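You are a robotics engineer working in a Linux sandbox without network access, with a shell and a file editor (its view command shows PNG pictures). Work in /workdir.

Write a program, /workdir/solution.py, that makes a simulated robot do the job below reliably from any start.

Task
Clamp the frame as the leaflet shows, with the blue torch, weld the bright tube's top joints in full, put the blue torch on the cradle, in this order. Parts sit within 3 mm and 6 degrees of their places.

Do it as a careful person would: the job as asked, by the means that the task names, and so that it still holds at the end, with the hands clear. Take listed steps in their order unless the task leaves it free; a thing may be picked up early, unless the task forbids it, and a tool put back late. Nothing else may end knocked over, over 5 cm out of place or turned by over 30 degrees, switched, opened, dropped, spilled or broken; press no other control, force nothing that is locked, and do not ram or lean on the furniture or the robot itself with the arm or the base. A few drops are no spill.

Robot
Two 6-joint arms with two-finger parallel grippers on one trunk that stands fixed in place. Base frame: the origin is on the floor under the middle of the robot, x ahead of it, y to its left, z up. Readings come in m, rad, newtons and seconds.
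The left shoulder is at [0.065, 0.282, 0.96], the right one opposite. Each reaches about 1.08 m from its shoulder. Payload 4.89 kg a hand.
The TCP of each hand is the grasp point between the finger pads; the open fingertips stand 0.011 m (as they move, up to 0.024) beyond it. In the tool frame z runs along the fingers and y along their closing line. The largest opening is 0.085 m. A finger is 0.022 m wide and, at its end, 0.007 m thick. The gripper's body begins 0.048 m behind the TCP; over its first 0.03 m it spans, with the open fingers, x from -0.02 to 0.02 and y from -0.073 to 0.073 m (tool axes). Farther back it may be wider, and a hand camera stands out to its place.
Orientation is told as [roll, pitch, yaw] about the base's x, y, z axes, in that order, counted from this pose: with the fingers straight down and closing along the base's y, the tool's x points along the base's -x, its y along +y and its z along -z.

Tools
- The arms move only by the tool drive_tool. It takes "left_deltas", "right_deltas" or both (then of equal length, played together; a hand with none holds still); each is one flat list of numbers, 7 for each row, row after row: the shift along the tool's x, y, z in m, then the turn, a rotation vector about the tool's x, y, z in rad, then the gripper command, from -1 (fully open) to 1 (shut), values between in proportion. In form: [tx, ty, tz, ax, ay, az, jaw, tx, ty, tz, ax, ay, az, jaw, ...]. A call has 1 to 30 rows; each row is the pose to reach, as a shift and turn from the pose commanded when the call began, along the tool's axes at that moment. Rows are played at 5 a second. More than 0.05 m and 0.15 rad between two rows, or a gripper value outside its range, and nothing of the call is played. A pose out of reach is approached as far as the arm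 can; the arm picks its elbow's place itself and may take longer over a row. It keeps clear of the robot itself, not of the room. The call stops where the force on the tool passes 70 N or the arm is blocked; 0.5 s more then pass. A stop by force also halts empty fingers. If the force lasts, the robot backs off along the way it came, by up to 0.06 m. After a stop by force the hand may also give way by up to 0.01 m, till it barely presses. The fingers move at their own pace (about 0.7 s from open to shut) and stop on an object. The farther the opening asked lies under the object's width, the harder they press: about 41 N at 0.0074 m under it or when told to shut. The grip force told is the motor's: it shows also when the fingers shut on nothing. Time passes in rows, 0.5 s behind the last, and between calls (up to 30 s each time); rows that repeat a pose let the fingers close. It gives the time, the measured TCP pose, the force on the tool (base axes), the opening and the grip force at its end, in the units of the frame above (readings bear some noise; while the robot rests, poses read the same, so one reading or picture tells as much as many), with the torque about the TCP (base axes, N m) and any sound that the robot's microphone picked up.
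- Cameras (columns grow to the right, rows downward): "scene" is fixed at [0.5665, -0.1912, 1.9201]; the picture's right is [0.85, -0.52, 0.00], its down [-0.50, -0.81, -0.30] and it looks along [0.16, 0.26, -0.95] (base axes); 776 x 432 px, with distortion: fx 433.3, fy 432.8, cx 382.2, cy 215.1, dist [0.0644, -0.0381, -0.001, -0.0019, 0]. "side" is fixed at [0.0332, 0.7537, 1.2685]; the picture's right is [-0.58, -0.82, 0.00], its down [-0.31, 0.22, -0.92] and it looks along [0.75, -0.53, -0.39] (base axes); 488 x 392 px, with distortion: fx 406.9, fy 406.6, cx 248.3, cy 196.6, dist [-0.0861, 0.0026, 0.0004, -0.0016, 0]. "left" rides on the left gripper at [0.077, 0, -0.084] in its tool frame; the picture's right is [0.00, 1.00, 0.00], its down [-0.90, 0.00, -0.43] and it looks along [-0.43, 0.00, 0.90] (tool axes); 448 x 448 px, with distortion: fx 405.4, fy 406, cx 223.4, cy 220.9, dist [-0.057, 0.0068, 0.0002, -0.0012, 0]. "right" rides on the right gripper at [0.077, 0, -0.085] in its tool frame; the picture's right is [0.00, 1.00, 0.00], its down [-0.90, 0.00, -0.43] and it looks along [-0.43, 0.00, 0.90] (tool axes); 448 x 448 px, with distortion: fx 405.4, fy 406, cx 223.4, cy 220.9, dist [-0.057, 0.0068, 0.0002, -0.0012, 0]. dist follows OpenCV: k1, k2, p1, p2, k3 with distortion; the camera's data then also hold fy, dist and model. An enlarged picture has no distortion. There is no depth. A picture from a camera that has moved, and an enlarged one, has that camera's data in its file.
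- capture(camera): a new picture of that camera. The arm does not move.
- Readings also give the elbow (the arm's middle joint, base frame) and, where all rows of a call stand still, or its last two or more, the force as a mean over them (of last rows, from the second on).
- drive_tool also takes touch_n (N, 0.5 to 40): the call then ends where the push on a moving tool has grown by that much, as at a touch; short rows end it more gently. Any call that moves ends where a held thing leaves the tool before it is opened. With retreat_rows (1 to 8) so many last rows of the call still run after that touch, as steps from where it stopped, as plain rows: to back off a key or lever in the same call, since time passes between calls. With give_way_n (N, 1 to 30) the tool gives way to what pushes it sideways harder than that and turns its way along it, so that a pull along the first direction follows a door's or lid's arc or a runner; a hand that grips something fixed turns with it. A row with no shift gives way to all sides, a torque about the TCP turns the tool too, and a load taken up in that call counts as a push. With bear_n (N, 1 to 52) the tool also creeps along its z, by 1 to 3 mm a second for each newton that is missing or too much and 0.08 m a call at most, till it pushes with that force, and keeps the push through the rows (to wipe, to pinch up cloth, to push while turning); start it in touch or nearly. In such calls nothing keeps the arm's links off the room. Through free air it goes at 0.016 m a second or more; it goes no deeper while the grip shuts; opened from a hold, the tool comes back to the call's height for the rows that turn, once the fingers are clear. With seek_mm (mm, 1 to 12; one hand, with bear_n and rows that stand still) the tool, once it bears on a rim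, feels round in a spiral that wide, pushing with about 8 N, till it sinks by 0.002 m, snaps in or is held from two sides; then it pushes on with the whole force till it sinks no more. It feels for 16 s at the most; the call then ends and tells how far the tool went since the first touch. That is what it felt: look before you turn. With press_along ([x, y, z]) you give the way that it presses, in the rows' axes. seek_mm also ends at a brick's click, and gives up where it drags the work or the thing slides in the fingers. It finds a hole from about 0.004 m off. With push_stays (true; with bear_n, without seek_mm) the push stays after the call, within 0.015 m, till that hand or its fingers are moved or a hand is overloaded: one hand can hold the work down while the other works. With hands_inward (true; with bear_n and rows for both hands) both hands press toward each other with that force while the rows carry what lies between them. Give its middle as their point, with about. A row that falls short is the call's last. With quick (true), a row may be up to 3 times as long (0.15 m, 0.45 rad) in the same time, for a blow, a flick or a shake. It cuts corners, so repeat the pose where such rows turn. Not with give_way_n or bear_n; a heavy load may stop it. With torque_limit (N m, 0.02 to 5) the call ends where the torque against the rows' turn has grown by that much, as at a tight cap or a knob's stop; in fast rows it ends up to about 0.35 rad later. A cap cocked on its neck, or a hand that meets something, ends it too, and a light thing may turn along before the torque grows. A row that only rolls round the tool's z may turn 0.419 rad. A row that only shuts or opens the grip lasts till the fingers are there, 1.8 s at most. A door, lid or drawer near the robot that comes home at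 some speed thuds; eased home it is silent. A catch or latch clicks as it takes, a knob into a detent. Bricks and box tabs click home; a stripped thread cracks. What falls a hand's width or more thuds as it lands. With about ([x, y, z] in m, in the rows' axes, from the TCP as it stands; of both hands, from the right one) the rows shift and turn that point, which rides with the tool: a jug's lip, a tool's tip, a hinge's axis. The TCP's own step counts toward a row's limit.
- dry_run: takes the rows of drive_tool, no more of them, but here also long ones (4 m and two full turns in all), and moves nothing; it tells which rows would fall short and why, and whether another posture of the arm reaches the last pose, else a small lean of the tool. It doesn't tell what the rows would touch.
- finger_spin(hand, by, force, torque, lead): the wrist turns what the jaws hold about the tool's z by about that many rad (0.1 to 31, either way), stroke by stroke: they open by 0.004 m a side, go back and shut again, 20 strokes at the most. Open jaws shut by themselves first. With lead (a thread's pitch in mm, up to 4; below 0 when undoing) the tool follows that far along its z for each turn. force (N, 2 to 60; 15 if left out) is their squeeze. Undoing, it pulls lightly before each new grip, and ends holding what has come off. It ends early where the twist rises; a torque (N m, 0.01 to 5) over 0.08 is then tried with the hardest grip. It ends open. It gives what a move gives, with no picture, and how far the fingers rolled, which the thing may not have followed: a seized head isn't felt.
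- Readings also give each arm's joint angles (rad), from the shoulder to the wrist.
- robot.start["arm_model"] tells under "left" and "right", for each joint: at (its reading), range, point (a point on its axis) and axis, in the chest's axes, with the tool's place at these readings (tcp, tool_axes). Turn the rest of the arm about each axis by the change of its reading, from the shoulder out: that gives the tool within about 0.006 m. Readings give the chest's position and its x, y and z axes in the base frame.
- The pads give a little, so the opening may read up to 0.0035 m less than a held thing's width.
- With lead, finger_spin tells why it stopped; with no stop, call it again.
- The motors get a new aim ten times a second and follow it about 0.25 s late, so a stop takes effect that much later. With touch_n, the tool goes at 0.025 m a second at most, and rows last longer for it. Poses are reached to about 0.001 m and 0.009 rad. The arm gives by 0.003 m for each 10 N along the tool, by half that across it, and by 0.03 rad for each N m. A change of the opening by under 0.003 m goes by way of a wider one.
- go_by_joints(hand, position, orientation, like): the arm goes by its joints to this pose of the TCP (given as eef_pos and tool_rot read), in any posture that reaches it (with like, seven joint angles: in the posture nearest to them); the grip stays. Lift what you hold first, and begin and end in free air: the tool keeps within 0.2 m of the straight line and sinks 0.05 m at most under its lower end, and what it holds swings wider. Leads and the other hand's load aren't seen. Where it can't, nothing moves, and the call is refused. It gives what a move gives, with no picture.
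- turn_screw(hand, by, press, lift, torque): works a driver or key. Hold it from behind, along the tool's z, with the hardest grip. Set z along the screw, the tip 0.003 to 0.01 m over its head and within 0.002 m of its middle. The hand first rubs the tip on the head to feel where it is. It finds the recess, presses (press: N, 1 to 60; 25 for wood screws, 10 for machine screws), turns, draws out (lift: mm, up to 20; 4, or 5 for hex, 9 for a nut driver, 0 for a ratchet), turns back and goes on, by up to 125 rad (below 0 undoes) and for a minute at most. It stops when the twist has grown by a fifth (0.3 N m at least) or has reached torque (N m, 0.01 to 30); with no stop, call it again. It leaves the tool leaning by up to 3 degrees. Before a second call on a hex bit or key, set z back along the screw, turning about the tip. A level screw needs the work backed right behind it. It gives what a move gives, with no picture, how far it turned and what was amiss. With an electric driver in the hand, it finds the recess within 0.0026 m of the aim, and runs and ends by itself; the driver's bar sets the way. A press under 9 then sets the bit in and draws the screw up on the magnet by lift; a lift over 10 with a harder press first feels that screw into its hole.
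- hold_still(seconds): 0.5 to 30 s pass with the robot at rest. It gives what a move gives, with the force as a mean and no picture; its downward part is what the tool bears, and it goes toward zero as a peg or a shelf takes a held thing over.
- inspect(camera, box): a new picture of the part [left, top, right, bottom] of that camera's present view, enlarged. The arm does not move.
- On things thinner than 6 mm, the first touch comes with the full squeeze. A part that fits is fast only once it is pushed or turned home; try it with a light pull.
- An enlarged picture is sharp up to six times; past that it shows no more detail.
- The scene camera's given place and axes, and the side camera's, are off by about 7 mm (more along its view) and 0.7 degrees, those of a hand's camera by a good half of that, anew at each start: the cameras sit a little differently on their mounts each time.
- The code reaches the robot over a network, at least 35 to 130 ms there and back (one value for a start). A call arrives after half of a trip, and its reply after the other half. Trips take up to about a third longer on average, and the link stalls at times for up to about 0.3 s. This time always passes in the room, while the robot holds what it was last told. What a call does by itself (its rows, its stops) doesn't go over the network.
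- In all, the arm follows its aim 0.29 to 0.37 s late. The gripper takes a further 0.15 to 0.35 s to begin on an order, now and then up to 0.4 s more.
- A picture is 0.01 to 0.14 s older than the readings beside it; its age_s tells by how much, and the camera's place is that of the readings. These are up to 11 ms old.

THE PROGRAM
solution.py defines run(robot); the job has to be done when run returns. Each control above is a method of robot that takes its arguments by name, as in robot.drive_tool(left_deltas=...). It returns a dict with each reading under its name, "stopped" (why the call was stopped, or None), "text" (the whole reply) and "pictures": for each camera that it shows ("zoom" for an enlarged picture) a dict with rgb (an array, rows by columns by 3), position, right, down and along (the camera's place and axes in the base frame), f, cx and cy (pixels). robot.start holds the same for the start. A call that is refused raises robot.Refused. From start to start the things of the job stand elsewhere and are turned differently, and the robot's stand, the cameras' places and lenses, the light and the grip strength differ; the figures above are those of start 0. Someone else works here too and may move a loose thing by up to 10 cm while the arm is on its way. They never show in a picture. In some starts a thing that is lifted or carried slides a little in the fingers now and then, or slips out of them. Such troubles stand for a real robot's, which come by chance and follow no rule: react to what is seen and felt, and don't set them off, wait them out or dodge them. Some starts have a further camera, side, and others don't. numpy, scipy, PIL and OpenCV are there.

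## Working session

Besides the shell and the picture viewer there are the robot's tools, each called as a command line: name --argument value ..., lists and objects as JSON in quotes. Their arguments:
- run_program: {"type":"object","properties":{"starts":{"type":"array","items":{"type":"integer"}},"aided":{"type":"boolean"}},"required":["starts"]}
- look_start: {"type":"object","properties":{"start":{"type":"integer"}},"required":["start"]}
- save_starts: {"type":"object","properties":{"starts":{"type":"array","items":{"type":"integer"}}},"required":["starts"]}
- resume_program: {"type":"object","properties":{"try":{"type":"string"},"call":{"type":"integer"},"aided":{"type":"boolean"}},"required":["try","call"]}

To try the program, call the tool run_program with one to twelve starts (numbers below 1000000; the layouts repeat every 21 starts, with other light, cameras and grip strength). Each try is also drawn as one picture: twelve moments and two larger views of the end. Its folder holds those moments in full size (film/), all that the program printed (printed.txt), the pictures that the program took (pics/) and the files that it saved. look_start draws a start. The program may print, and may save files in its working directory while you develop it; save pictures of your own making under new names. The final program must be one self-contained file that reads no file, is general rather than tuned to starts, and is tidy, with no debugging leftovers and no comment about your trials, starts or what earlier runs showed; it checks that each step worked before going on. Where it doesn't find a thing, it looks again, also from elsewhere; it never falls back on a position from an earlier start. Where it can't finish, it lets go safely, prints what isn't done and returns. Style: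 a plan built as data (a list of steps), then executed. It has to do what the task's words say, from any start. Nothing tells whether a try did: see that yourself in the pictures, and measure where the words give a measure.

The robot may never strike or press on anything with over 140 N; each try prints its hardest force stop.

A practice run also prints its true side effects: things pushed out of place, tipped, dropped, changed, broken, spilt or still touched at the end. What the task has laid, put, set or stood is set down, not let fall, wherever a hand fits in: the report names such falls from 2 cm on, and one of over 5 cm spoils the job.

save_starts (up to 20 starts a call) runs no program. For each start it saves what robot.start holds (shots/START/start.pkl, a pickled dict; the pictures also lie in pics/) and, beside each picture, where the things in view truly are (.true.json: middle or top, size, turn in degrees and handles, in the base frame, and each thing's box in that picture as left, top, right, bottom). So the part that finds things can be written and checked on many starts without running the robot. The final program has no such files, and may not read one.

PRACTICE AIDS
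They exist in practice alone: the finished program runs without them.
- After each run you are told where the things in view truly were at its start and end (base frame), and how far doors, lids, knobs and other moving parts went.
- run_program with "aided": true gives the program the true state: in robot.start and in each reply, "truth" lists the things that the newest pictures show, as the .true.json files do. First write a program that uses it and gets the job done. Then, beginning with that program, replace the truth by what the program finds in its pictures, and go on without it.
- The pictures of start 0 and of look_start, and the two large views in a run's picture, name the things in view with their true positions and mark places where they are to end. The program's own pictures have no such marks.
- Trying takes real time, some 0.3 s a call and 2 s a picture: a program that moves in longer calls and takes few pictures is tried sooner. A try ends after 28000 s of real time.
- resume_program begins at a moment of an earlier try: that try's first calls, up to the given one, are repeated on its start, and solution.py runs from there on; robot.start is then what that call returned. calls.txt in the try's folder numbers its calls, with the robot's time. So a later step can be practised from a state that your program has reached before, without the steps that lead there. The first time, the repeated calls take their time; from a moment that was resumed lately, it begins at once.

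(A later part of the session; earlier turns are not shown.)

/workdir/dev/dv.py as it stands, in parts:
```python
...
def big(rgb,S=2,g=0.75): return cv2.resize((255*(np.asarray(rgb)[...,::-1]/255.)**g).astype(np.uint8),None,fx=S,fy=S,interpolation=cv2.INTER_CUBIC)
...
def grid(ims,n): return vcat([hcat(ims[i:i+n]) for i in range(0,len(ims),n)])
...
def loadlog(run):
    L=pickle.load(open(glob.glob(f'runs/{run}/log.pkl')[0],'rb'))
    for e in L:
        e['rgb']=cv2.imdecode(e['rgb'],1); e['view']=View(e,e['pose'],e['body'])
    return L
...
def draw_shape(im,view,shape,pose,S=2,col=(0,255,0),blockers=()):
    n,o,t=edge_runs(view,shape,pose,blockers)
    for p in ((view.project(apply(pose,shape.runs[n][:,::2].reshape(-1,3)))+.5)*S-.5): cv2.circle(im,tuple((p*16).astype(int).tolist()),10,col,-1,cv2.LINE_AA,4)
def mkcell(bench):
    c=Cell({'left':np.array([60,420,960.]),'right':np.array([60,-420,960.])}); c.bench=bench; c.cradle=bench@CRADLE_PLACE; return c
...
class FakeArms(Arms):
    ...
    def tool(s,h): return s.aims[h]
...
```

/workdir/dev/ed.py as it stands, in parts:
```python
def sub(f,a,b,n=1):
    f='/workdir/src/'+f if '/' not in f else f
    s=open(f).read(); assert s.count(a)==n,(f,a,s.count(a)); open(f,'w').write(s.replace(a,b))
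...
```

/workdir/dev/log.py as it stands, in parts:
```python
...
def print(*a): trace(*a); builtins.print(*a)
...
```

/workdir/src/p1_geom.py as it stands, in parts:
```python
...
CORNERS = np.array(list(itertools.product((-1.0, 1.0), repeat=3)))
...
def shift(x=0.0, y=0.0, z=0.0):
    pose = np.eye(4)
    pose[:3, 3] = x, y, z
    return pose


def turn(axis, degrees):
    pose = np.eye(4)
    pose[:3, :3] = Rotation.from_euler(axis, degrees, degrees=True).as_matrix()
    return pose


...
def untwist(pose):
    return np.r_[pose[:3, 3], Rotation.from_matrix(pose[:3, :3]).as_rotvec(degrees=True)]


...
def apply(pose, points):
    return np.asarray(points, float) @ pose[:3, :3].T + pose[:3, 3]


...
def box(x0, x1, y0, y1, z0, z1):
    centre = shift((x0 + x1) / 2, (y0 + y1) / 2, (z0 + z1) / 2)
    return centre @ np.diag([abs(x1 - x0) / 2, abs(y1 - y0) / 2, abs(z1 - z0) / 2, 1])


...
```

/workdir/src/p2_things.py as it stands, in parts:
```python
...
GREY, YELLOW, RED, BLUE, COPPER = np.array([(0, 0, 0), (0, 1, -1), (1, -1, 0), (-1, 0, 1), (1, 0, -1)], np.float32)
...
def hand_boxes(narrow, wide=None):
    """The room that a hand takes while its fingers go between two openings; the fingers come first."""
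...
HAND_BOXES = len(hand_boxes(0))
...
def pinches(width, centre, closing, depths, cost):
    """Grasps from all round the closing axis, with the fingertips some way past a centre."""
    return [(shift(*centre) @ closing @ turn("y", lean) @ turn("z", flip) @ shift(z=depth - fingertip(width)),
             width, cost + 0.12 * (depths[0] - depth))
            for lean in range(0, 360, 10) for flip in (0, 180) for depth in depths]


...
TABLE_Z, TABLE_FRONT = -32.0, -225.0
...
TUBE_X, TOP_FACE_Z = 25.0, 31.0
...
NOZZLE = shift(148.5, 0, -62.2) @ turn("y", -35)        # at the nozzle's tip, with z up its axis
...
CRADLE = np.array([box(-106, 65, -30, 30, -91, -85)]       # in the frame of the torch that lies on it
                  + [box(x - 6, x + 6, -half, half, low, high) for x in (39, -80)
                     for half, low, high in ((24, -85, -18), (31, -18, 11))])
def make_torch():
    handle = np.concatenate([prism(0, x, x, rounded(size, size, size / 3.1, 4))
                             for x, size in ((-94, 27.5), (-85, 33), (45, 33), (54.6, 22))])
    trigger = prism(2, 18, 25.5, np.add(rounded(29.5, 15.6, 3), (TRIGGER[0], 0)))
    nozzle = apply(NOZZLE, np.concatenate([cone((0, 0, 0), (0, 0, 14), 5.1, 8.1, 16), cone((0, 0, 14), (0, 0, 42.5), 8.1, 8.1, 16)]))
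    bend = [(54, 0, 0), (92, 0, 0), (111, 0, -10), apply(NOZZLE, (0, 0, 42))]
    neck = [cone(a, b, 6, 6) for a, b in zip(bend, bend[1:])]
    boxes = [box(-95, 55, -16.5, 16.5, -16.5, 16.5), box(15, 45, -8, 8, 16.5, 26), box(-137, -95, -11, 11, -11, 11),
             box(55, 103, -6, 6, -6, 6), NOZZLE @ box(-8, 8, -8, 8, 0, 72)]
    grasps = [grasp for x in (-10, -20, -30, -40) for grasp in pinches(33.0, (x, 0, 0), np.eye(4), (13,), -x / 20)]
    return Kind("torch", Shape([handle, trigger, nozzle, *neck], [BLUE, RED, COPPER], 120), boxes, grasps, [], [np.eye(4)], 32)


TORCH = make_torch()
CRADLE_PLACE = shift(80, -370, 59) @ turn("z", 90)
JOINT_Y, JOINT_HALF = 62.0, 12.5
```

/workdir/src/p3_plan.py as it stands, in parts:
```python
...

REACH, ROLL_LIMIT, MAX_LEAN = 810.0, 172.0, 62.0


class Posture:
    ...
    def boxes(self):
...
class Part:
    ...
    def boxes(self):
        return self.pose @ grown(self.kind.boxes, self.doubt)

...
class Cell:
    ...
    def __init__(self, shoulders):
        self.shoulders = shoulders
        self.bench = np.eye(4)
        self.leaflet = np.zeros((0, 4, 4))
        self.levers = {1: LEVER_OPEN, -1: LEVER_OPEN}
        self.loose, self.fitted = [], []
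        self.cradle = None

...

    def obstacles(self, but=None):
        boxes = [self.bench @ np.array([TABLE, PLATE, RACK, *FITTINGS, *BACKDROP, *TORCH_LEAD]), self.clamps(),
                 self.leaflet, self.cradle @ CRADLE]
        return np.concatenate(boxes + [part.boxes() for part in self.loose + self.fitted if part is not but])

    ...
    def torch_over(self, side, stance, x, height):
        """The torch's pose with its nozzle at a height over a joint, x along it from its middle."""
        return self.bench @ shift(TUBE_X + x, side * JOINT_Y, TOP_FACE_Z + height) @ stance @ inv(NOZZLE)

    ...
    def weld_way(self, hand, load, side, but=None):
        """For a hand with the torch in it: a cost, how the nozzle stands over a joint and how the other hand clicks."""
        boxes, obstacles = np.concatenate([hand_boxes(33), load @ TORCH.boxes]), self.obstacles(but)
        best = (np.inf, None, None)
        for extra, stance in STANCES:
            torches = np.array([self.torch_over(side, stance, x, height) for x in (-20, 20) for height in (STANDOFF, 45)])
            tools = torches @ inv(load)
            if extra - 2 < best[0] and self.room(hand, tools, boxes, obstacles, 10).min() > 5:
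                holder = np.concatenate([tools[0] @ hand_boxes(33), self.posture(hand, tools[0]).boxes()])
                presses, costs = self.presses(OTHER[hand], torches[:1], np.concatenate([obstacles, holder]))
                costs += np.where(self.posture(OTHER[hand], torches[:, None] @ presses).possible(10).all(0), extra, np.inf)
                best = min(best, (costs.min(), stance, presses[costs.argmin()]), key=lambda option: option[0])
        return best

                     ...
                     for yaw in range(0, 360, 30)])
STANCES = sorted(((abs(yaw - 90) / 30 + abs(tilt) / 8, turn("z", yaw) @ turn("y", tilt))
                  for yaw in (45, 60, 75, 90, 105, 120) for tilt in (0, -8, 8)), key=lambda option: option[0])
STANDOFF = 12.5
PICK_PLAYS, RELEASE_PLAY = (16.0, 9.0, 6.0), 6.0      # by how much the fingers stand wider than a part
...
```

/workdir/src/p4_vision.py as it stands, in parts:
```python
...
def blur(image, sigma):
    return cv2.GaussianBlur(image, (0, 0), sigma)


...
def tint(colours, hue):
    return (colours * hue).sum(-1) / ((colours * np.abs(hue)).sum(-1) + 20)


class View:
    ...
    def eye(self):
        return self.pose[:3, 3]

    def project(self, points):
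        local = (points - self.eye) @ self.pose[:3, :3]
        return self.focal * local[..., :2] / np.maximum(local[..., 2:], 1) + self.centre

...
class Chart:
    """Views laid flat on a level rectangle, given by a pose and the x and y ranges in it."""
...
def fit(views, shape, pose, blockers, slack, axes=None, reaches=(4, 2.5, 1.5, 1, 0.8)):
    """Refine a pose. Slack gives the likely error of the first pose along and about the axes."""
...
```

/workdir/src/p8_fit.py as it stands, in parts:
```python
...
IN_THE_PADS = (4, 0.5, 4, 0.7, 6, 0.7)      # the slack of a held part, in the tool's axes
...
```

View /workdir/runs/018_start0/film.png

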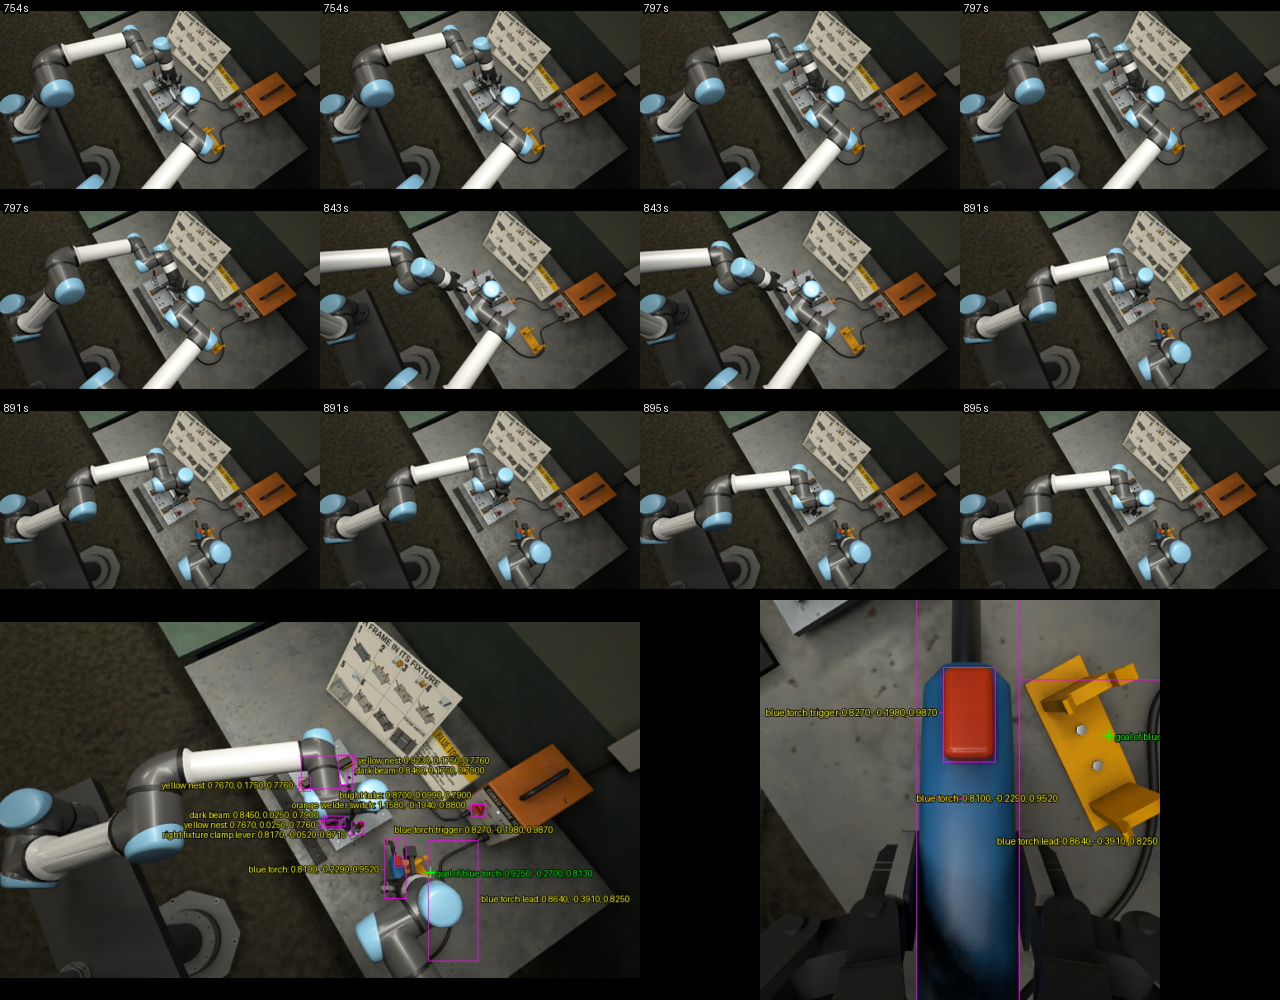

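```bash
cd /workdir; for s in 0 1 2 3 4 9; do echo "--- $s"; cat runs/012_start$s/printed.txt | cut -c1-170; grep -E "load |left the tool" runs/012_start$s/trace.txt | cut -c1-110; done
```

```text
--- 0
lay the left beam in its nests: the beam is not where it was seen
== end   call 261 t 569 real 682
  load 2 0.72 853 [ 0.53 -0.31 -0.    0.11 -0.98  0.01] [0.09 0.05 0.09 0.26 0.26 0.17]
  load 2 0.78 1195 [-0.13  0.05  0.78 -0.65 -0.22 -0.28] [0.07 0.04 0.06 0.23 0.16 0.14]
  load 2 0.75 1202 [ 0.01 -0.07  0.21 -0.16 -0.14 -0.15] [0.07 0.04 0.06 0.23 0.16 0.14]
  load 2 0.83 854 [-0.58  0.25  3.93  0.28  0.2  -0.12] [0.06 0.05 0.07 0.23 0.21 0.15]
  load 2 0.85 862 [ 0.16  0.   -0.99  0.19  0.04  0.11] [0.06 0.05 0.08 0.24 0.27 0.16]
  load 2 0.85 862 [ 0.08 -0.11 -0.11  0.02  0.13  0.01] [0.06 0.05 0.08 0.25 0.26 0.16]
  load 2 0.67 592 [ 0.18  0.04  0.62 -0.23  0.09 -0.19] [0.13 0.12 0.13 0.65 0.11 0.11]
  load 2 0.55 652 [ 0.97  0.29 -1.55 -0.01 -0.48 -0.35] [0.12 0.11 0.14 0.65 0.12 0.11]
  load 2 0.73 579 [-0.45  0.05  0.35 -0.19 -0.36 -0.4 ] [0.09 0.11 0.12 0.55 0.14 0.13]
--- 1
lay the right beam in its nests: the beam is not where it was seen
lay the right beam in its nests: the beam is not where it was seen
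lay the right beam in its nests: the beam is not where it was seen
lay the right beam in its nests: the beam is not where it was seen
lay the right beam in its nests: the beam is not where it was seen
NOT DONE
  load 2 0.86 841 [-0.29  0.07  0.26 -0.51 -0.17 -0.18] [0.06 0.05 0.07 0.23 0.2  0.15]
  load 2 0.76 864 [-0.58 -0.03 -0.14  0.22 -0.27  0.07] [0.06 0.05 0.07 0.25 0.21 0.15]
  load 2 0.88 809 [-0.08  0.13 -0.31  0.17 -0.16 -0.02] [0.07 0.04 0.07 0.23 0.2  0.15]
  load 2 0.78 865 [ 1.1  -0.12  0.16 -0.31  0.19  0.06] [0.1  0.05 0.06 0.18 0.2  0.18]
  load 2 0.65 633 [ 0.18  0.59 -0.7  -0.31 -1.14  0.26] [0.11 0.11 0.14 0.65 0.12 0.15]
--- 2
seat the near left nest: the nest cannot be put in its place as it is held
lay the right beam in its nests: the beam has moved
lay the right beam in its nests: the beam has moved
== end   call 328 t 716 real 903
  load 2 0.77 869 [-0.06  0.21 -0.13  0.38  0.63 -0.76] [0.06 0.05 0.09 0.21 0.22 0.16]
  load 1 0.87 477 [-0.8  -0.21  0.2  -0.18 -0.34  0.03] [0.23 0.05 0.25 0.31 0.22 0.22]
  load 2 0.77 983 [ 0.21 -0.45 -0.78 -0.05  0.14 -0.17] [0.08 0.05 0.06 0.21 0.17 0.16]
  load 2 0.82 900 [ 0.32 -0.37 -0.11 -0.78  0.12 -0.02] [0.09 0.04 0.06 0.21 0.17 0.15]
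  load 2 0.73 818 [ 0.8  -0.35  0.57 -0.3  -0.68  0.19] [0.07 0.05 0.07 0.23 0.23 0.16]
  load 2 0.8 791 [ 0.68  0.36 -0.37  0.37  0.19 -0.47] [0.07 0.05 0.07 0.2  0.19 0.18]
  load 2 0.63 708 [-0.16 -0.3   1.02  0.06  0.07 -0.19] [0.12 0.07 0.14 0.43 0.07 0.35]
  load 2 0.71 676 [-0.04 -0.    1.41  0.21 -0.49  0.4 ] [0.13 0.11 0.13 0.63 0.11 0.15]
  load 1 0.88 247 [-0.53  0.07  0.85 -0.01 -0.54 -0.03] [0.21 0.15 0.71 0.59 0.56 0.19]
  load 2 0.82 541 [ 1.24  0.2  -2.01  0.05 -0.28  0.09] [0.1  0.11 0.08 0.47 0.12 0.21]
--- 3
seat the far left nest: stopped in row 10 (left hand): the held thing left the tool; the commanded pose is now the measured one
lay the right beam in its nests: the beam is not where it was seen
lay the right beam in its nests: the hand met something on its way in
lay the right beam in its nests: the beam is not where it was seen
lay the right beam in its nests: the beam is not where it was seen
lay the right beam in its nests: the beam is not where it was seen
NOT DONE
   [drive_tool t=125.7] stopped in row 10 (left hand): the held thing left the tool; the commanded pose is now
seat the far left nest: stopped in row 10 (left hand): the held thing left the tool; the commanded pose is now
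  load 1 0.89 597 [ 0.42  0.41  1.41 -0.09 -1.14  0.31] [0.17 0.05 0.24 0.35 0.46 0.17]
  load 2 0.79 864 [ 0.15 -0.21  0.61 -2.07 -0.89 -0.24] [0.06 0.05 0.07 0.24 0.22 0.16]
  load 2 0.73 821 [-0.41 -0.34  0.25  0.28  0.05 -0.38] [0.06 0.05 0.08 0.27 0.23 0.16]
  load 2 0.83 873 [-1.    0.79  1.14  0.25 -0.14  0.33] [0.06 0.05 0.07 0.24 0.21 0.15]
  load 2 0.85 912 [-0.71 -0.02  0.7  -0.53  0.16 -0.03] [0.06 0.05 0.07 0.23 0.23 0.14]
  load 2 0.8 666 [-1.66 -0.22  3.76 -2.39 -4.18 -1.11] [0.09 0.06 0.1  0.21 0.29 0.19]
  load 1 0.96 218 [ 1.44  0.2   2.24  0.05 -0.38  0.25] [0.25 0.16 1.11 0.69 1.11 0.13]
  load 2 0.7 594 [ 0.64  0.37  0.56  0.48  0.66 -0.03] [0.16 0.12 0.13 0.65 0.14 0.13]
  load 1 0.96 240 [-0.16  0.43  4.24  0.13  0.15  0.06] [4.   0.12 0.58 0.68 0.82 0.1 ]
  load 2 0.6 672 [ 0.21 -0.05  1.16  0.51 -0.15  0.41] [0.13 0.11 0.13 0.64 0.11 0.11]
--- 4
lay the right beam in its nests: the beam is not where it was seen
lay the right beam in its nests: the beam is not where it was seen
lay the right beam in its nests: the beam is not where it was seen
lay the right beam in its nests: the beam is not where it was seen
lay the right beam in its nests: the beam is not where it was seen
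NOT DONE
  load 2 0.73 860 [ 1.78 -0.1   5.58 -0.34 -1.25 -0.1 ] [0.07 0.05 0.09 0.27 0.28 0.17]
  load 2 0.76 808 [ 0.47 -0.06 -0.2   0.02  0.07 -0.01] [0.07 0.05 0.07 0.24 0.22 0.17]
  load 2 0.83 964 [-2.09  0.2  -0.87 -0.95  3.23 -0.1 ] [0.07 0.05 0.08 0.24 0.23 0.15]
  load 2 0.85 798 [ 1.04  0.73  0.85  2.14 -0.65 -0.16] [0.07 0.05 0.07 0.23 0.2  0.15]
  load 1 0.85 387 [ 0.26  0.25 -2.91  0.02  0.11  0.05] [0.19 0.09 0.34 0.39 0.71 0.23]
  load 2 0.81 860 [-0.23  0.15 -0.73 -0.32  0.29  0.25] [0.06 0.05 0.07 0.24 0.19 0.15]
--- 9
lay the right beam in its nests: the beam is not where it was seen
lay the right beam in its nests: the beam is not where it was seen
lay the left beam in its nests: the beam is not where it was seen
lay the bright tube in its saddles: the tube is not where it was seen
lay the bright tube in its saddles: the tube is not where it was seen
== end   call 271 t 587 real 751
  load 2 0.82 853 [-1.32  0.56 -0.14  0.73 -0.01 -0.04] [0.09 0.05 0.07 0.21 0.22 0.16]
  load 2 0.73 800 [-0.5  -0.06 -0.65 -0.86 -0.19  0.39] [0.06 0.06 0.1  0.25 0.24 0.18]
  load 2 0.77 816 [-0.15  0.76  0.2   0.18 -0.13 -0.01] [0.07 0.05 0.07 0.24 0.21 0.16]
  load 2 0.82 918 [-2.68 -0.35  4.74  0.3   3.22  0.22] [0.06 0.05 0.07 0.23 0.24 0.15]
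  load 2 0.57 621 [-0.59  0.55  0.6   0.3  -0.23  0.02] [0.13 0.14 0.15 0.64 0.12 0.11]
  load 2 0.59 673 [ 0.14 -0.05  0.68 -0.24  0.31 -0.44] [0.13 0.11 0.13 0.64 0.1  0.11]
  load 2 0.71 570 [ 0.16  0.08 -0.75  0.57 -0.94 -0.27] [0.1  0.11 0.13 0.57 0.15 0.14]
```

```bash
cd /workdir; cat > /tmp/a.py <<'EOF'
exec(open('dev/dv.py').read())
np.set_printoptions(precision=2)
L=loadlog('018_start0')
for n in (0,2,5,7):
    e=L[n]; tool=e['tools']['right']; load=L[0]['loads']['right'][1]
    f=fit([e['view']],TORCH.shape,tool@load,[],IN_THE_PADS,tool)
    print(n,round(f.support,2),untwist(inv(load)@inv(tool)@f.pose),f.spread, untwist(inv(load)@e['loads']['right'][1]))
for n,e in enumerate(L):
    t=[t for t in e['truth'] if t['name'].startswith('blue torch') and 'lead' not in t['name']]
    T=e['tools']['right']@e['loads']['right'][1]
    print(n,[(x['centre'],x.get('tilt'),x.get('axis')) for x in t], apply(T,TORCH.shape.middle),apply(T,(30,0,21)), np.degrees(np.arcsin(-T[2,0])), -T[:3,2])
EOF
python3 /tmp/a.py | cut -c1-330
```

```text
0 0.72 [ 0.48 -0.23 -2.67 -0.33 -1.39  0.59] [0.3  0.28 1.28 0.23 0.88 0.44] [ 0. -0. -0.  0.  0.  0.]
2 0.9 [-0.5   0.16 -0.07 -0.26 -0.74  0.12] [2.58 0.37 2.19 0.54 4.03 0.62] [-0.46  0.34 -0.84 -0.39 -0.05 -0.15]
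5 0.71 [ 0.34 -0.23 -2.34 -0.35 -1.35  0.65] [0.31 0.28 1.31 0.28 0.91 0.45] [-0.46  0.34 -0.84 -0.39 -0.05 -0.15]
7 0.86 [-1.12  0.15  0.39 -0.34  1.47  0.25] [0.65 0.35 1.82 0.5  1.5  0.55] [-0.51  0.24 -0.25 -0.08 -0.49  0.13]
0 [([0.811, -0.042, 0.942], 34, None), ([0.831, -0.006, 0.97], None, [-0.27, -0.5, -0.83])] [819.57 -25.8  936.38] [831.38  -5.08 969.5 ] 34.81022152592283 [-0.28 -0.5  -0.82]
1 [([0.811, -0.042, 0.942], 34, None), ([0.831, -0.006, 0.97], None, [-0.27, -0.5, -0.83])] [819.67 -26.1  936.28] [831.48  -5.38 969.4 ] 34.81022152592283 [-0.28 -0.5  -0.82]
2 [([0.842, -0.041, 0.924], 35, None), ([0.862, -0.005, 0.952], None, [-0.28, -0.5, -0.82])] [849.24 -25.61 917.57] [861.38  -4.84 950.53] 35.17484072871225 [-0.29 -0.5  -0.82]
3 [([0.811, -0.192, 0.966], 35, None), ([0.831, -0.155, 0.994], None, [-0.28, -0.49, -0.82])] [ 818.65 -176.39  959.22] [ 830.78 -155.69  992.24] 35.061353893914536 [-0.29 -0.5  -0.82]
4 [([0.811, -0.192, 0.966], 35, None), ([0.831, -0.155, 0.993], None, [-0.28, -0.5, -0.82])] [ 818.59 -176.22  959.1 ] [ 830.72 -155.49  992.09] 35.11863977707331 [-0.29 -0.5  -0.82]
5 [([0.804, 0.073, 0.93], 26, None), ([0.822, 0.106, 0.964], None, [-0.21, -0.39, -0.9])] [811.67  88.95 925.99] [821.27 105.56 962.02] 27.09083199895079 [-0.23 -0.39 -0.89]
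6 [([0.804, 0.073, 0.931], 26, None), ([0.822, 0.105, 0.964], None, [-0.21, -0.39, -0.9])] [811.54  88.71 926.29] [821.17 105.3  962.32] 27.090831998950787 [-0.23 -0.39 -0.89]
7 [([0.838, 0.07, 0.911], 27, None), ([0.856, 0.103, 0.944], None, [-0.21, -0.4, -0.89])] [846.15  86.54 906.99] [855.66 103.08 943.06] 26.93533663162918 [-0.23 -0.39 -0.89]
8 [([0.809, -0.08, 0.952], 23, None), ([0.826, -0.049, 0.987], None, [-0.18, -0.35, -0.92])] [816.44 -65.91 948.12] [825.91 -49.38 984.22] 26.87556051297289 [-0.22 -0.39 -0.89]
9 [([0.809, -0.08, 0.952], 23, None), ([0.826, -0.049, 0.987], None, [-0.18, -0.35, -0.92])] [816.44 -65.81 948.02] [825.91 -49.28 984.12] 26.87556051297289 [-0.22 -0.39 -0.89]
10 [([0.81, -0.229, 0.952], 23, None), ([0.826, -0.198, 0.987], None, [-0.18, -0.35, -0.92])] [ 816.99 -214.8   948.15] [ 826.49 -198.21  984.2 ] 26.990121743538737 [-0.23 -0.39 -0.89]
11 [([0.81, -0.229, 0.952], 23, None), ([0.827, -0.198, 0.988], None, [-0.18, -0.35, -0.92])] [ 817.29 -214.7   948.25] [ 826.79 -198.11  984.3 ] 26.990121743538737 [-0.23 -0.39 -0.89]
12 [([0.81, -0.229, 0.952], 23, None), ([0.827, -0.198, 0.987], None, [-0.18, -0.35, -0.92])] [ 817.29 -214.3   948.05] [ 826.79 -197.71  984.1 ] 26.990121743538737 [-0.23 -0.39 -0.89]
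```

```bash
cd /workdir; cat > /tmp/a.py <<'EOF'
exec(open('dev/dv.py').read())
L=loadlog('018_start0'); ims=[]
for n,m in ((1,2),(6,7)):
    e=L[n]; T=e['tools']['right']@L[m]['loads']['right'][1]; S=4
    im=big(e['rgb'],S,.7); draw_shape(im,e['view'],TORCH.shape,T,S)
    c=(e['view'].project(apply(T@NOZZLE,(0,0,25)))*S).astype(int); ims.append(im[max(c[1]-250,0):c[1]+250,max(c[0]-250,0):c[0]+250])
ims.append(big(L[7]['rgb'],1.1,.7))
cv2.imwrite('m1.png',grid(ims,3))
EOF
python3 /tmp/a.py
```

```text
(no output)
```

View /workdir/m1.png

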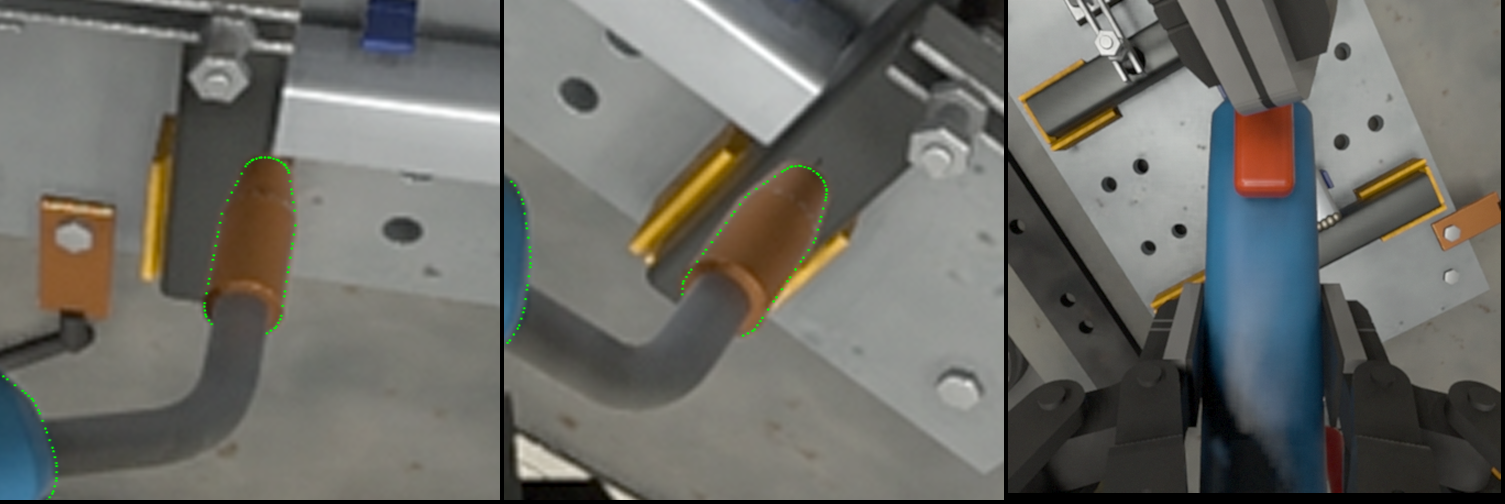

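```bash
cd /workdir; cat > /tmp/a.py <<'EOF'
exec(open('dev/dv.py').read())
L=loadlog('018_start0'); ims=[]
for n,side in (3,-1),(4,-1),(10,-1),(11,-1),(12,-1),(10,1),(8,1),(9,1),(1,-1):
    e=L[n]; ch=Chart([e['view']],e['bench']@shift(TUBE_X,side*JOINT_Y,TOP_FACE_Z+.5),(-20,20),(-12,12),0.2)
    t=tint(blur(ch.image,2),COPPER)
    print(n,side,np.round(100*t[::6,70:130].mean(1)).astype(int), np.round(ch.image[::12,70:130].mean((1,2))).astype(int))
    ims.append(cv2.resize(cv2.applyColorMap(np.uint8(np.clip((t+.05)/.25,0,1)*255),cv2.COLORMAP_JET),None,fx=2,fy=2))
cv2.imwrite('m1.png',grid(ims,3))
EOF
python3 /tmp/a.py
```

```text
3 -1 [ 2  2  1  1  2  2  2  2  9 13 11 11 11 11  1 -1 -1 -1 -1 -1] [ 52  57  61  63  27  83 104  94 158 158]
4 -1 [ 2  2  2  2  3  5 10 12 11  8  8 11 12 11  2 -1 -2 -1 -1 -1] [ 37  38  37  42  78 143  64  69 132 137]
10 -1 [ 1  1  1  1  1  1  1  1  9 12  9  8  9  8  0 -1 -2 -2 -2 -2] [ 74  71  69  65  16 115 123 152 203 204]
11 -1 [ 2  2  2  1  2  2  2  2 10 12 11 11 12 10  0 -1 -1 -1 -1 -1] [ 48  53  56  59  22  87  99 109 147 145]
12 -1 [ 2  2  2  2  2  2  2  3 11 14 12 11 11 12  2 -1 -1 -1 -1 -1] [ 39  39  37  33  11  67 108  97 147 150]
10 1 [-1 -1 -2 -2 -2 -2 -2 -1  0  9  8  9 11  4  1  1  1  1  1  1] [208 208 207 206 116 129  57  80  79  77]
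8 1 [-1 -1 -1 -1 -1 -1 -1 -1  1 10 11 11 12  6  2  2  2  2  2  2] [175 176 176 174 106 103  59  41  47  51]
9 1 [-1 -1 -1 -1 -1 -1 -1 -1  2 11 12 12 12  6  2  2  2  2  2  2] [141 141 142 140  75  90  67  39  41  41]
1 -1 [ 3  3  3  3  3  3  2  2  2  0 -1 -1 -1 -1 -1 -1 -1 -1 -1 -1] [ 35  36  37  38  19 143 135 139 142 143]
```

View /workdir/m1.png

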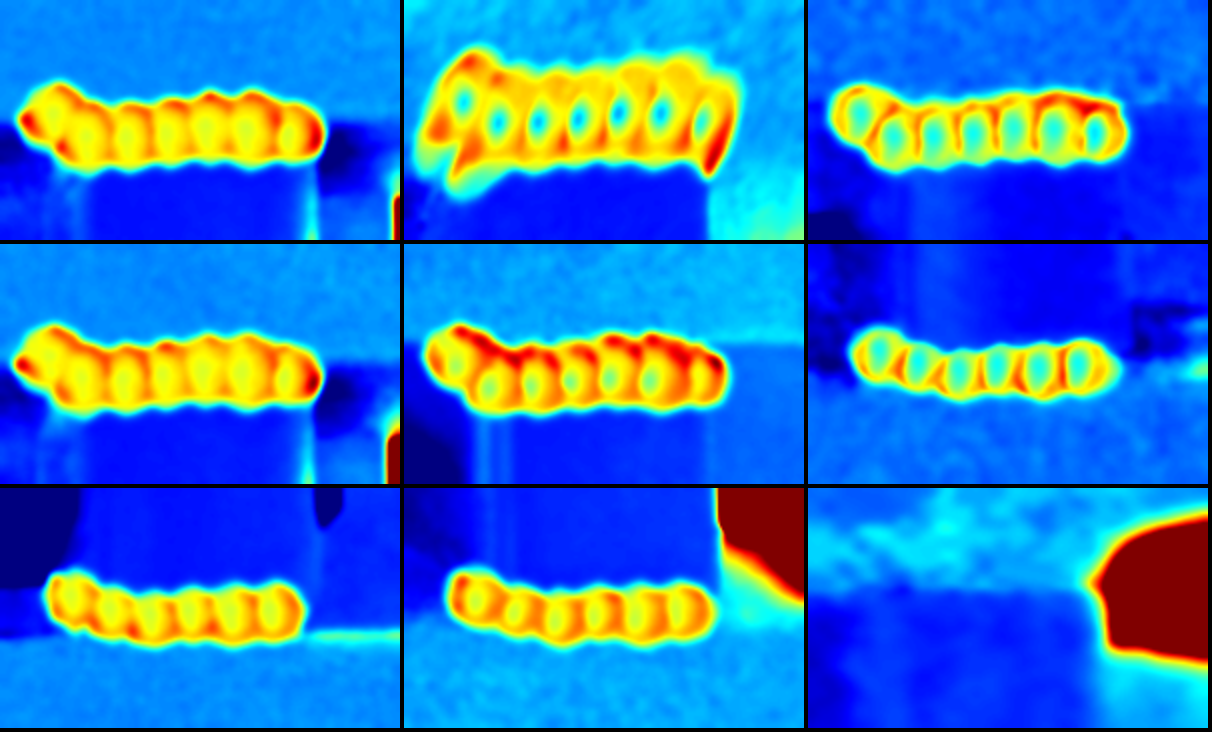

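```bash
cd /workdir; cat dev/ed.py dev/t_wp.py; cp -r src src_ctx4; cat > /tmp/e.py <<'EOF'
exec(open('dev/ed.py').read())
# things
sub('p2_things','CRADLE_PLACE = shift(80, -370, 59) @ turn("z", 90)\nJOINT_Y, JOINT_HALF = 62.0, 12.5',
'''HANDLE_MIDDLE, CRADLE_HEIGHT = np.array([-20.0, 0, 0]), TABLE_Z + 91
NOZZLE_CORNERS = apply(NOZZLE @ box(-8, 8, -8, 8, 0, 42), CORNERS)
JOINT_Y, JOINT_HALF = 62.0, 12.5


def joint_frame(side):
    """The middle of one of the tube's top joints in the bench frame, with x along it."""
    return shift(TUBE_X, side * JOINT_Y, TOP_FACE_Z)''')
sub('p2_things','pinches(33.0, (x, 0, 0)','pinches(34.0, (x, 0, 0)')
# plan
sub('p3_plan','''        self.bench = np.eye(4)
        self.leaflet = np.zeros((0, 4, 4))
''','''        self.bench = WITHIN_REACH       # till the plate is found
        self.leaflet = np.zeros((0, 4, 4))
''')
sub('p3_plan','''    def obstacles(self, but=None):''','''    def cradle_boxes(self):
        return CRADLE[:0] if self.cradle is None else self.cradle @ CRADLE

    def obstacles(self, but=None):''')
sub('p3_plan','self.leaflet, self.cradle @ CRADLE]','self.leaflet, self.cradle_boxes()]')
sub('p3_plan','REACH, ROLL_LIMIT, MAX_LEAN = 810.0, 172.0, 62.0\n','REACH, ROLL_LIMIT, MAX_LEAN = 810.0, 172.0, 62.0\nWITHIN_REACH = shift(850, 0, 770)       # about where work on the table stands; the search for it begins there\n')
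sub('p3_plan','return self.bench @ shift(TUBE_X + x, side * JOINT_Y, TOP_FACE_Z + height) @ stance @ inv(NOZZLE)','return self.bench @ joint_frame(side) @ shift(x) @ stance @ shift(z=height) @ inv(NOZZLE)')
sub('p3_plan','np.concatenate([hand_boxes(33), load @ TORCH.boxes])','np.concatenate([hand_boxes(TORCH.widths[0]), load @ TORCH.boxes])')
sub('p3_plan','np.concatenate([tools[0] @ hand_boxes(33), self','np.concatenate([tools[0] @ boxes[:HAND_BOXES], self')
sub('p3_plan','for x in (-20, 20) for height in (STANDOFF, 45)]','for x in (-18, 18) for height in (STANDOFF, AIMING_HEIGHT)]')
sub('p3_plan','''STANCES = sorted(((abs(yaw - 90) / 30 + abs(tilt) / 8, turn("z", yaw) @ turn("y", tilt))
                  for yaw in (45, 60, 75, 90, 105, 120) for tilt in (0, -8, 8)), key=lambda option: option[0])
STANDOFF = 12.5''','''STANCES = sorted(((abs(yaw - 90) / 30 + abs(tilt) / 8 + abs(roll) / 5, turn("z", yaw) @ turn("y", tilt) @ turn("x", roll))
                  for yaw in range(15, 121, 15) for tilt, roll in ((0, 0), (-8, 0), (8, 0), (-15, 0), (15, 0), (0, -10), (0, 10))),
                 key=lambda option: option[0])
STANDOFF, AIMING_HEIGHT = 12.5, 42.0      # of the nozzle over a joint''')
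EOF
python3 /tmp/e.py
```

```text
def sub(f,a,b,n=1):
    f='/workdir/src/'+f if '/' not in f else f
    s=open(f).read(); assert s.count(a)==n,(f,a,s.count(a)); open(f,'w').write(s.replace(a,b))
def cut(f,a,b,new=''):
    "replace from the start of a up to (not including) b; b=None: to the end"
    f='/workdir/src/'+f if '/' not in f else f
    s=open(f).read(); assert s.count(a)==1,(f,a,s.count(a)); i=s.index(a); j=len(s) if b is None else s.index(b,i+1); open(f,'w').write(s[:i]+new+s[j:])
exec(open('dev/dv.py').read())
for bx,by in ((845,100),(845,0),(845,-50),(895,-50),(895,100),(795,0),(945,0)):
    c=mkcell(shift(bx,by,772)); c.levers={1:2,-1:2}
    torch=Part(TORCH,c.cradle); c.loose=[torch]; t=time.time()
    T=c.torch_transfer(torch)
    if not T: print(bx,by,None); continue
    g=T.grasp; lean=np.degrees(np.arctan2(g[0,2],-g[2,2])); s=apply(g,(0,0,fingertip(33)-13))
    W=[c.weld_way(T.hand,inv(g),side,torch) for side in (-1,1)]
    print(bx,by,T.hand,round(T.cost,1),'s',round(s[0]),'lean',round(lean),'cam nozzle' if g[0,0]>0 else 'cam cable','skew',untwist(inv(T.lying)@T.source)[3].round(),[(round(w[0],1),untwist(w[1])[3:].round().tolist(),w[2][:3,2].round(1).tolist()) for w in W],round(time.time()-t,1))Traceback (most recent call last):
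  File "/tmp/e.py", line 3, in <module>
    sub('p2_things','CRADLE_PLACE = shift(80, -370, 59) @ turn("z", 90)\nJOINT_Y, JOINT_HALF = 62.0, 12.5',
    ~~~^^^^^^^^^^^^^^^^^^^^^^^^^^^^^^^^^^^^^^^^^^^^^^^^^^^^^^^^^^^^^^^^^^^^^^^^^^^^^^^^^^^^^^^^^^^^^^^^^^^^
    '''HANDLE_MIDDLE, CRADLE_HEIGHT = np.array([-20.0, 0, 0]), TABLE_Z + 91
    ^^^^^^^^^^^^^^^^^^^^^^^^^^^^^^^^^^^^^^^^^^^^^^^^^^^^^^^^^^^^^^^^^^^^^^^
    ...<5 lines>...
        """The middle of one of the tube's top joints in the bench frame, with x along it."""
        ^^^^^^^^^^^^^^^^^^^^^^^^^^^^^^^^^^^^^^^^^^^^^^^^^^^^^^^^^^^^^^^^^^^^^^^^^^^^^^^^^^^^^
        return shift(TUBE_X, side * JOINT_Y, TOP_FACE_Z)''')
        ^^^^^^^^^^^^^^^^^^^^^^^^^^^^^^^^^^^^^^^^^^^^^^^^^^^^
  File "<string>", line 3, in sub
FileNotFoundError: [Errno 2] No such file or directory: '/workdir/src/p2_things'
```

```bash
cd /workdir; sed -i "s|f='/workdir/src/'+f if|f='/workdir/src/'+f.removesuffix('.py')+'.py' if|" dev/ed.py; python3 /tmp/e.py
sed -i 's|^def mkcell|CRADLE_PLACE = shift(80, -370, 59) @ turn("z", 90)\ndef mkcell|' dev/dv.py
sed -i 's|for bx,by in .*|for bx,by in eval(sys.argv[1]):|' dev/t_wp.py
(timeout 550 python3 -u dev/t_wp.py '(845,100),(845,-50),(895,-50),(895,100),(895,0),(795,0)' > /tmp/o1 & timeout 550 python3 -u dev/t_wp.py '(845,150),(845,-100),(895,50),(895,-100),(945,0),(795,150)' > /tmp/o2; wait; cat /tmp/o1 /tmp/o2)
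```

```text
845 100 right 2.3 s -20 lean 40 cam nozzle skew 0.0 [(np.float64(-0.5), [0.0, 0.0, 60.0], [-0.3, -0.4, -0.8]), (np.float64(0.7), [4.0, -7.0, 60.0], [-0.4, -0.4, -0.8])] 10.6
845 -50 right 0.3 s -10 lean 30 cam cable skew 0.0 [(np.float64(-1.1), [0.0, 0.0, 75.0], [-0.4, -0.2, -0.9]), (np.float64(0.0), [5.0, -7.0, 75.0], [-0.5, -0.2, -0.8])] 8.8
895 -50 right 5.6 s -20 lean 40 cam nozzle skew -12.0 [(np.float64(0.0), [0.0, 0.0, 60.0], [-0.1, -0.7, -0.7]), (np.float64(0.2), [5.0, -7.0, 75.0], [-0.5, -0.2, -0.8])] 8.1
895 100 right 7.8 s -30 lean 40 cam nozzle skew -12.0 [(np.float64(0.9), [-9.0, -7.0, 75.0], [-0.4, -0.1, -0.9]), (np.float64(1.3), [3.0, -8.0, 45.0], [-0.3, -0.6, -0.7])] 11.9
895 0 right 6.0 s -20 lean 40 cam nozzle skew -12.0 [(np.float64(0.0), [0.0, 0.0, 60.0], [-0.1, -0.7, -0.7]), (np.float64(0.7), [4.0, -7.0, 60.0], [-0.4, -0.4, -0.8])] 9.4
795 0 right -1.2 s -10 lean 30 cam cable skew 0.0 [(np.float64(-1.6), [0.0, 0.0, 90.0], [-0.4, -0.0, -0.9]), (np.float64(-0.7), [6.0, -6.0, 90.0], [-0.3, -0.0, -1.0])] 14.7
845 150 right 2.7 s -30 lean 40 cam nozzle skew 0.0 [(np.float64(-0.4), [0.0, 0.0, 60.0], [-0.3, -0.4, -0.8]), (np.float64(0.6), [4.0, -7.0, 60.0], [-0.4, -0.4, -0.8])] 11.5
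845 -100 right -0.5 s -10 lean 30 cam cable skew 0.0 [(np.float64(-1.5), [0.0, 0.0, 90.0], [-0.3, -0.4, -0.8]), (np.float64(-0.5), [6.0, -6.0, 90.0], [-0.5, -0.0, -0.8])] 15.3
895 50 right 6.1 s -20 lean 40 cam nozzle skew -12.0 [(np.float64(0.4), [0.0, 0.0, 45.0], [-0.2, -0.6, -0.8]), (np.float64(0.7), [4.0, -7.0, 60.0], [-0.4, -0.4, -0.8])] 8.3
895 -100 right 5.8 s -10 lean 30 cam cable skew -12.0 [(np.float64(0.8), [-7.0, -9.0, 105.0], [-0.4, -0.1, -0.9]), (np.float64(0.5), [-8.0, -8.0, 90.0], [-0.3, -0.3, -0.9])] 13.7
945 0 right 10.2 s -30 lean 40 cam nozzle skew -22.0 [(np.float64(1.6), [-9.0, -7.0, 75.0], [0.2, -0.7, -0.7]), (np.float64(1.7), [8.0, -14.0, 60.0], [-0.1, -0.6, -0.8])] 12.8
795 150 right 1.2 s -20 lean 40 cam nozzle skew 0.0 [(np.float64(-0.9), [0.0, 0.0, 75.0], [-0.4, -0.2, -0.9]), (np.float64(0.1), [5.0, -7.0, 75.0], [-0.5, -0.2, -0.8])] 11.9
```

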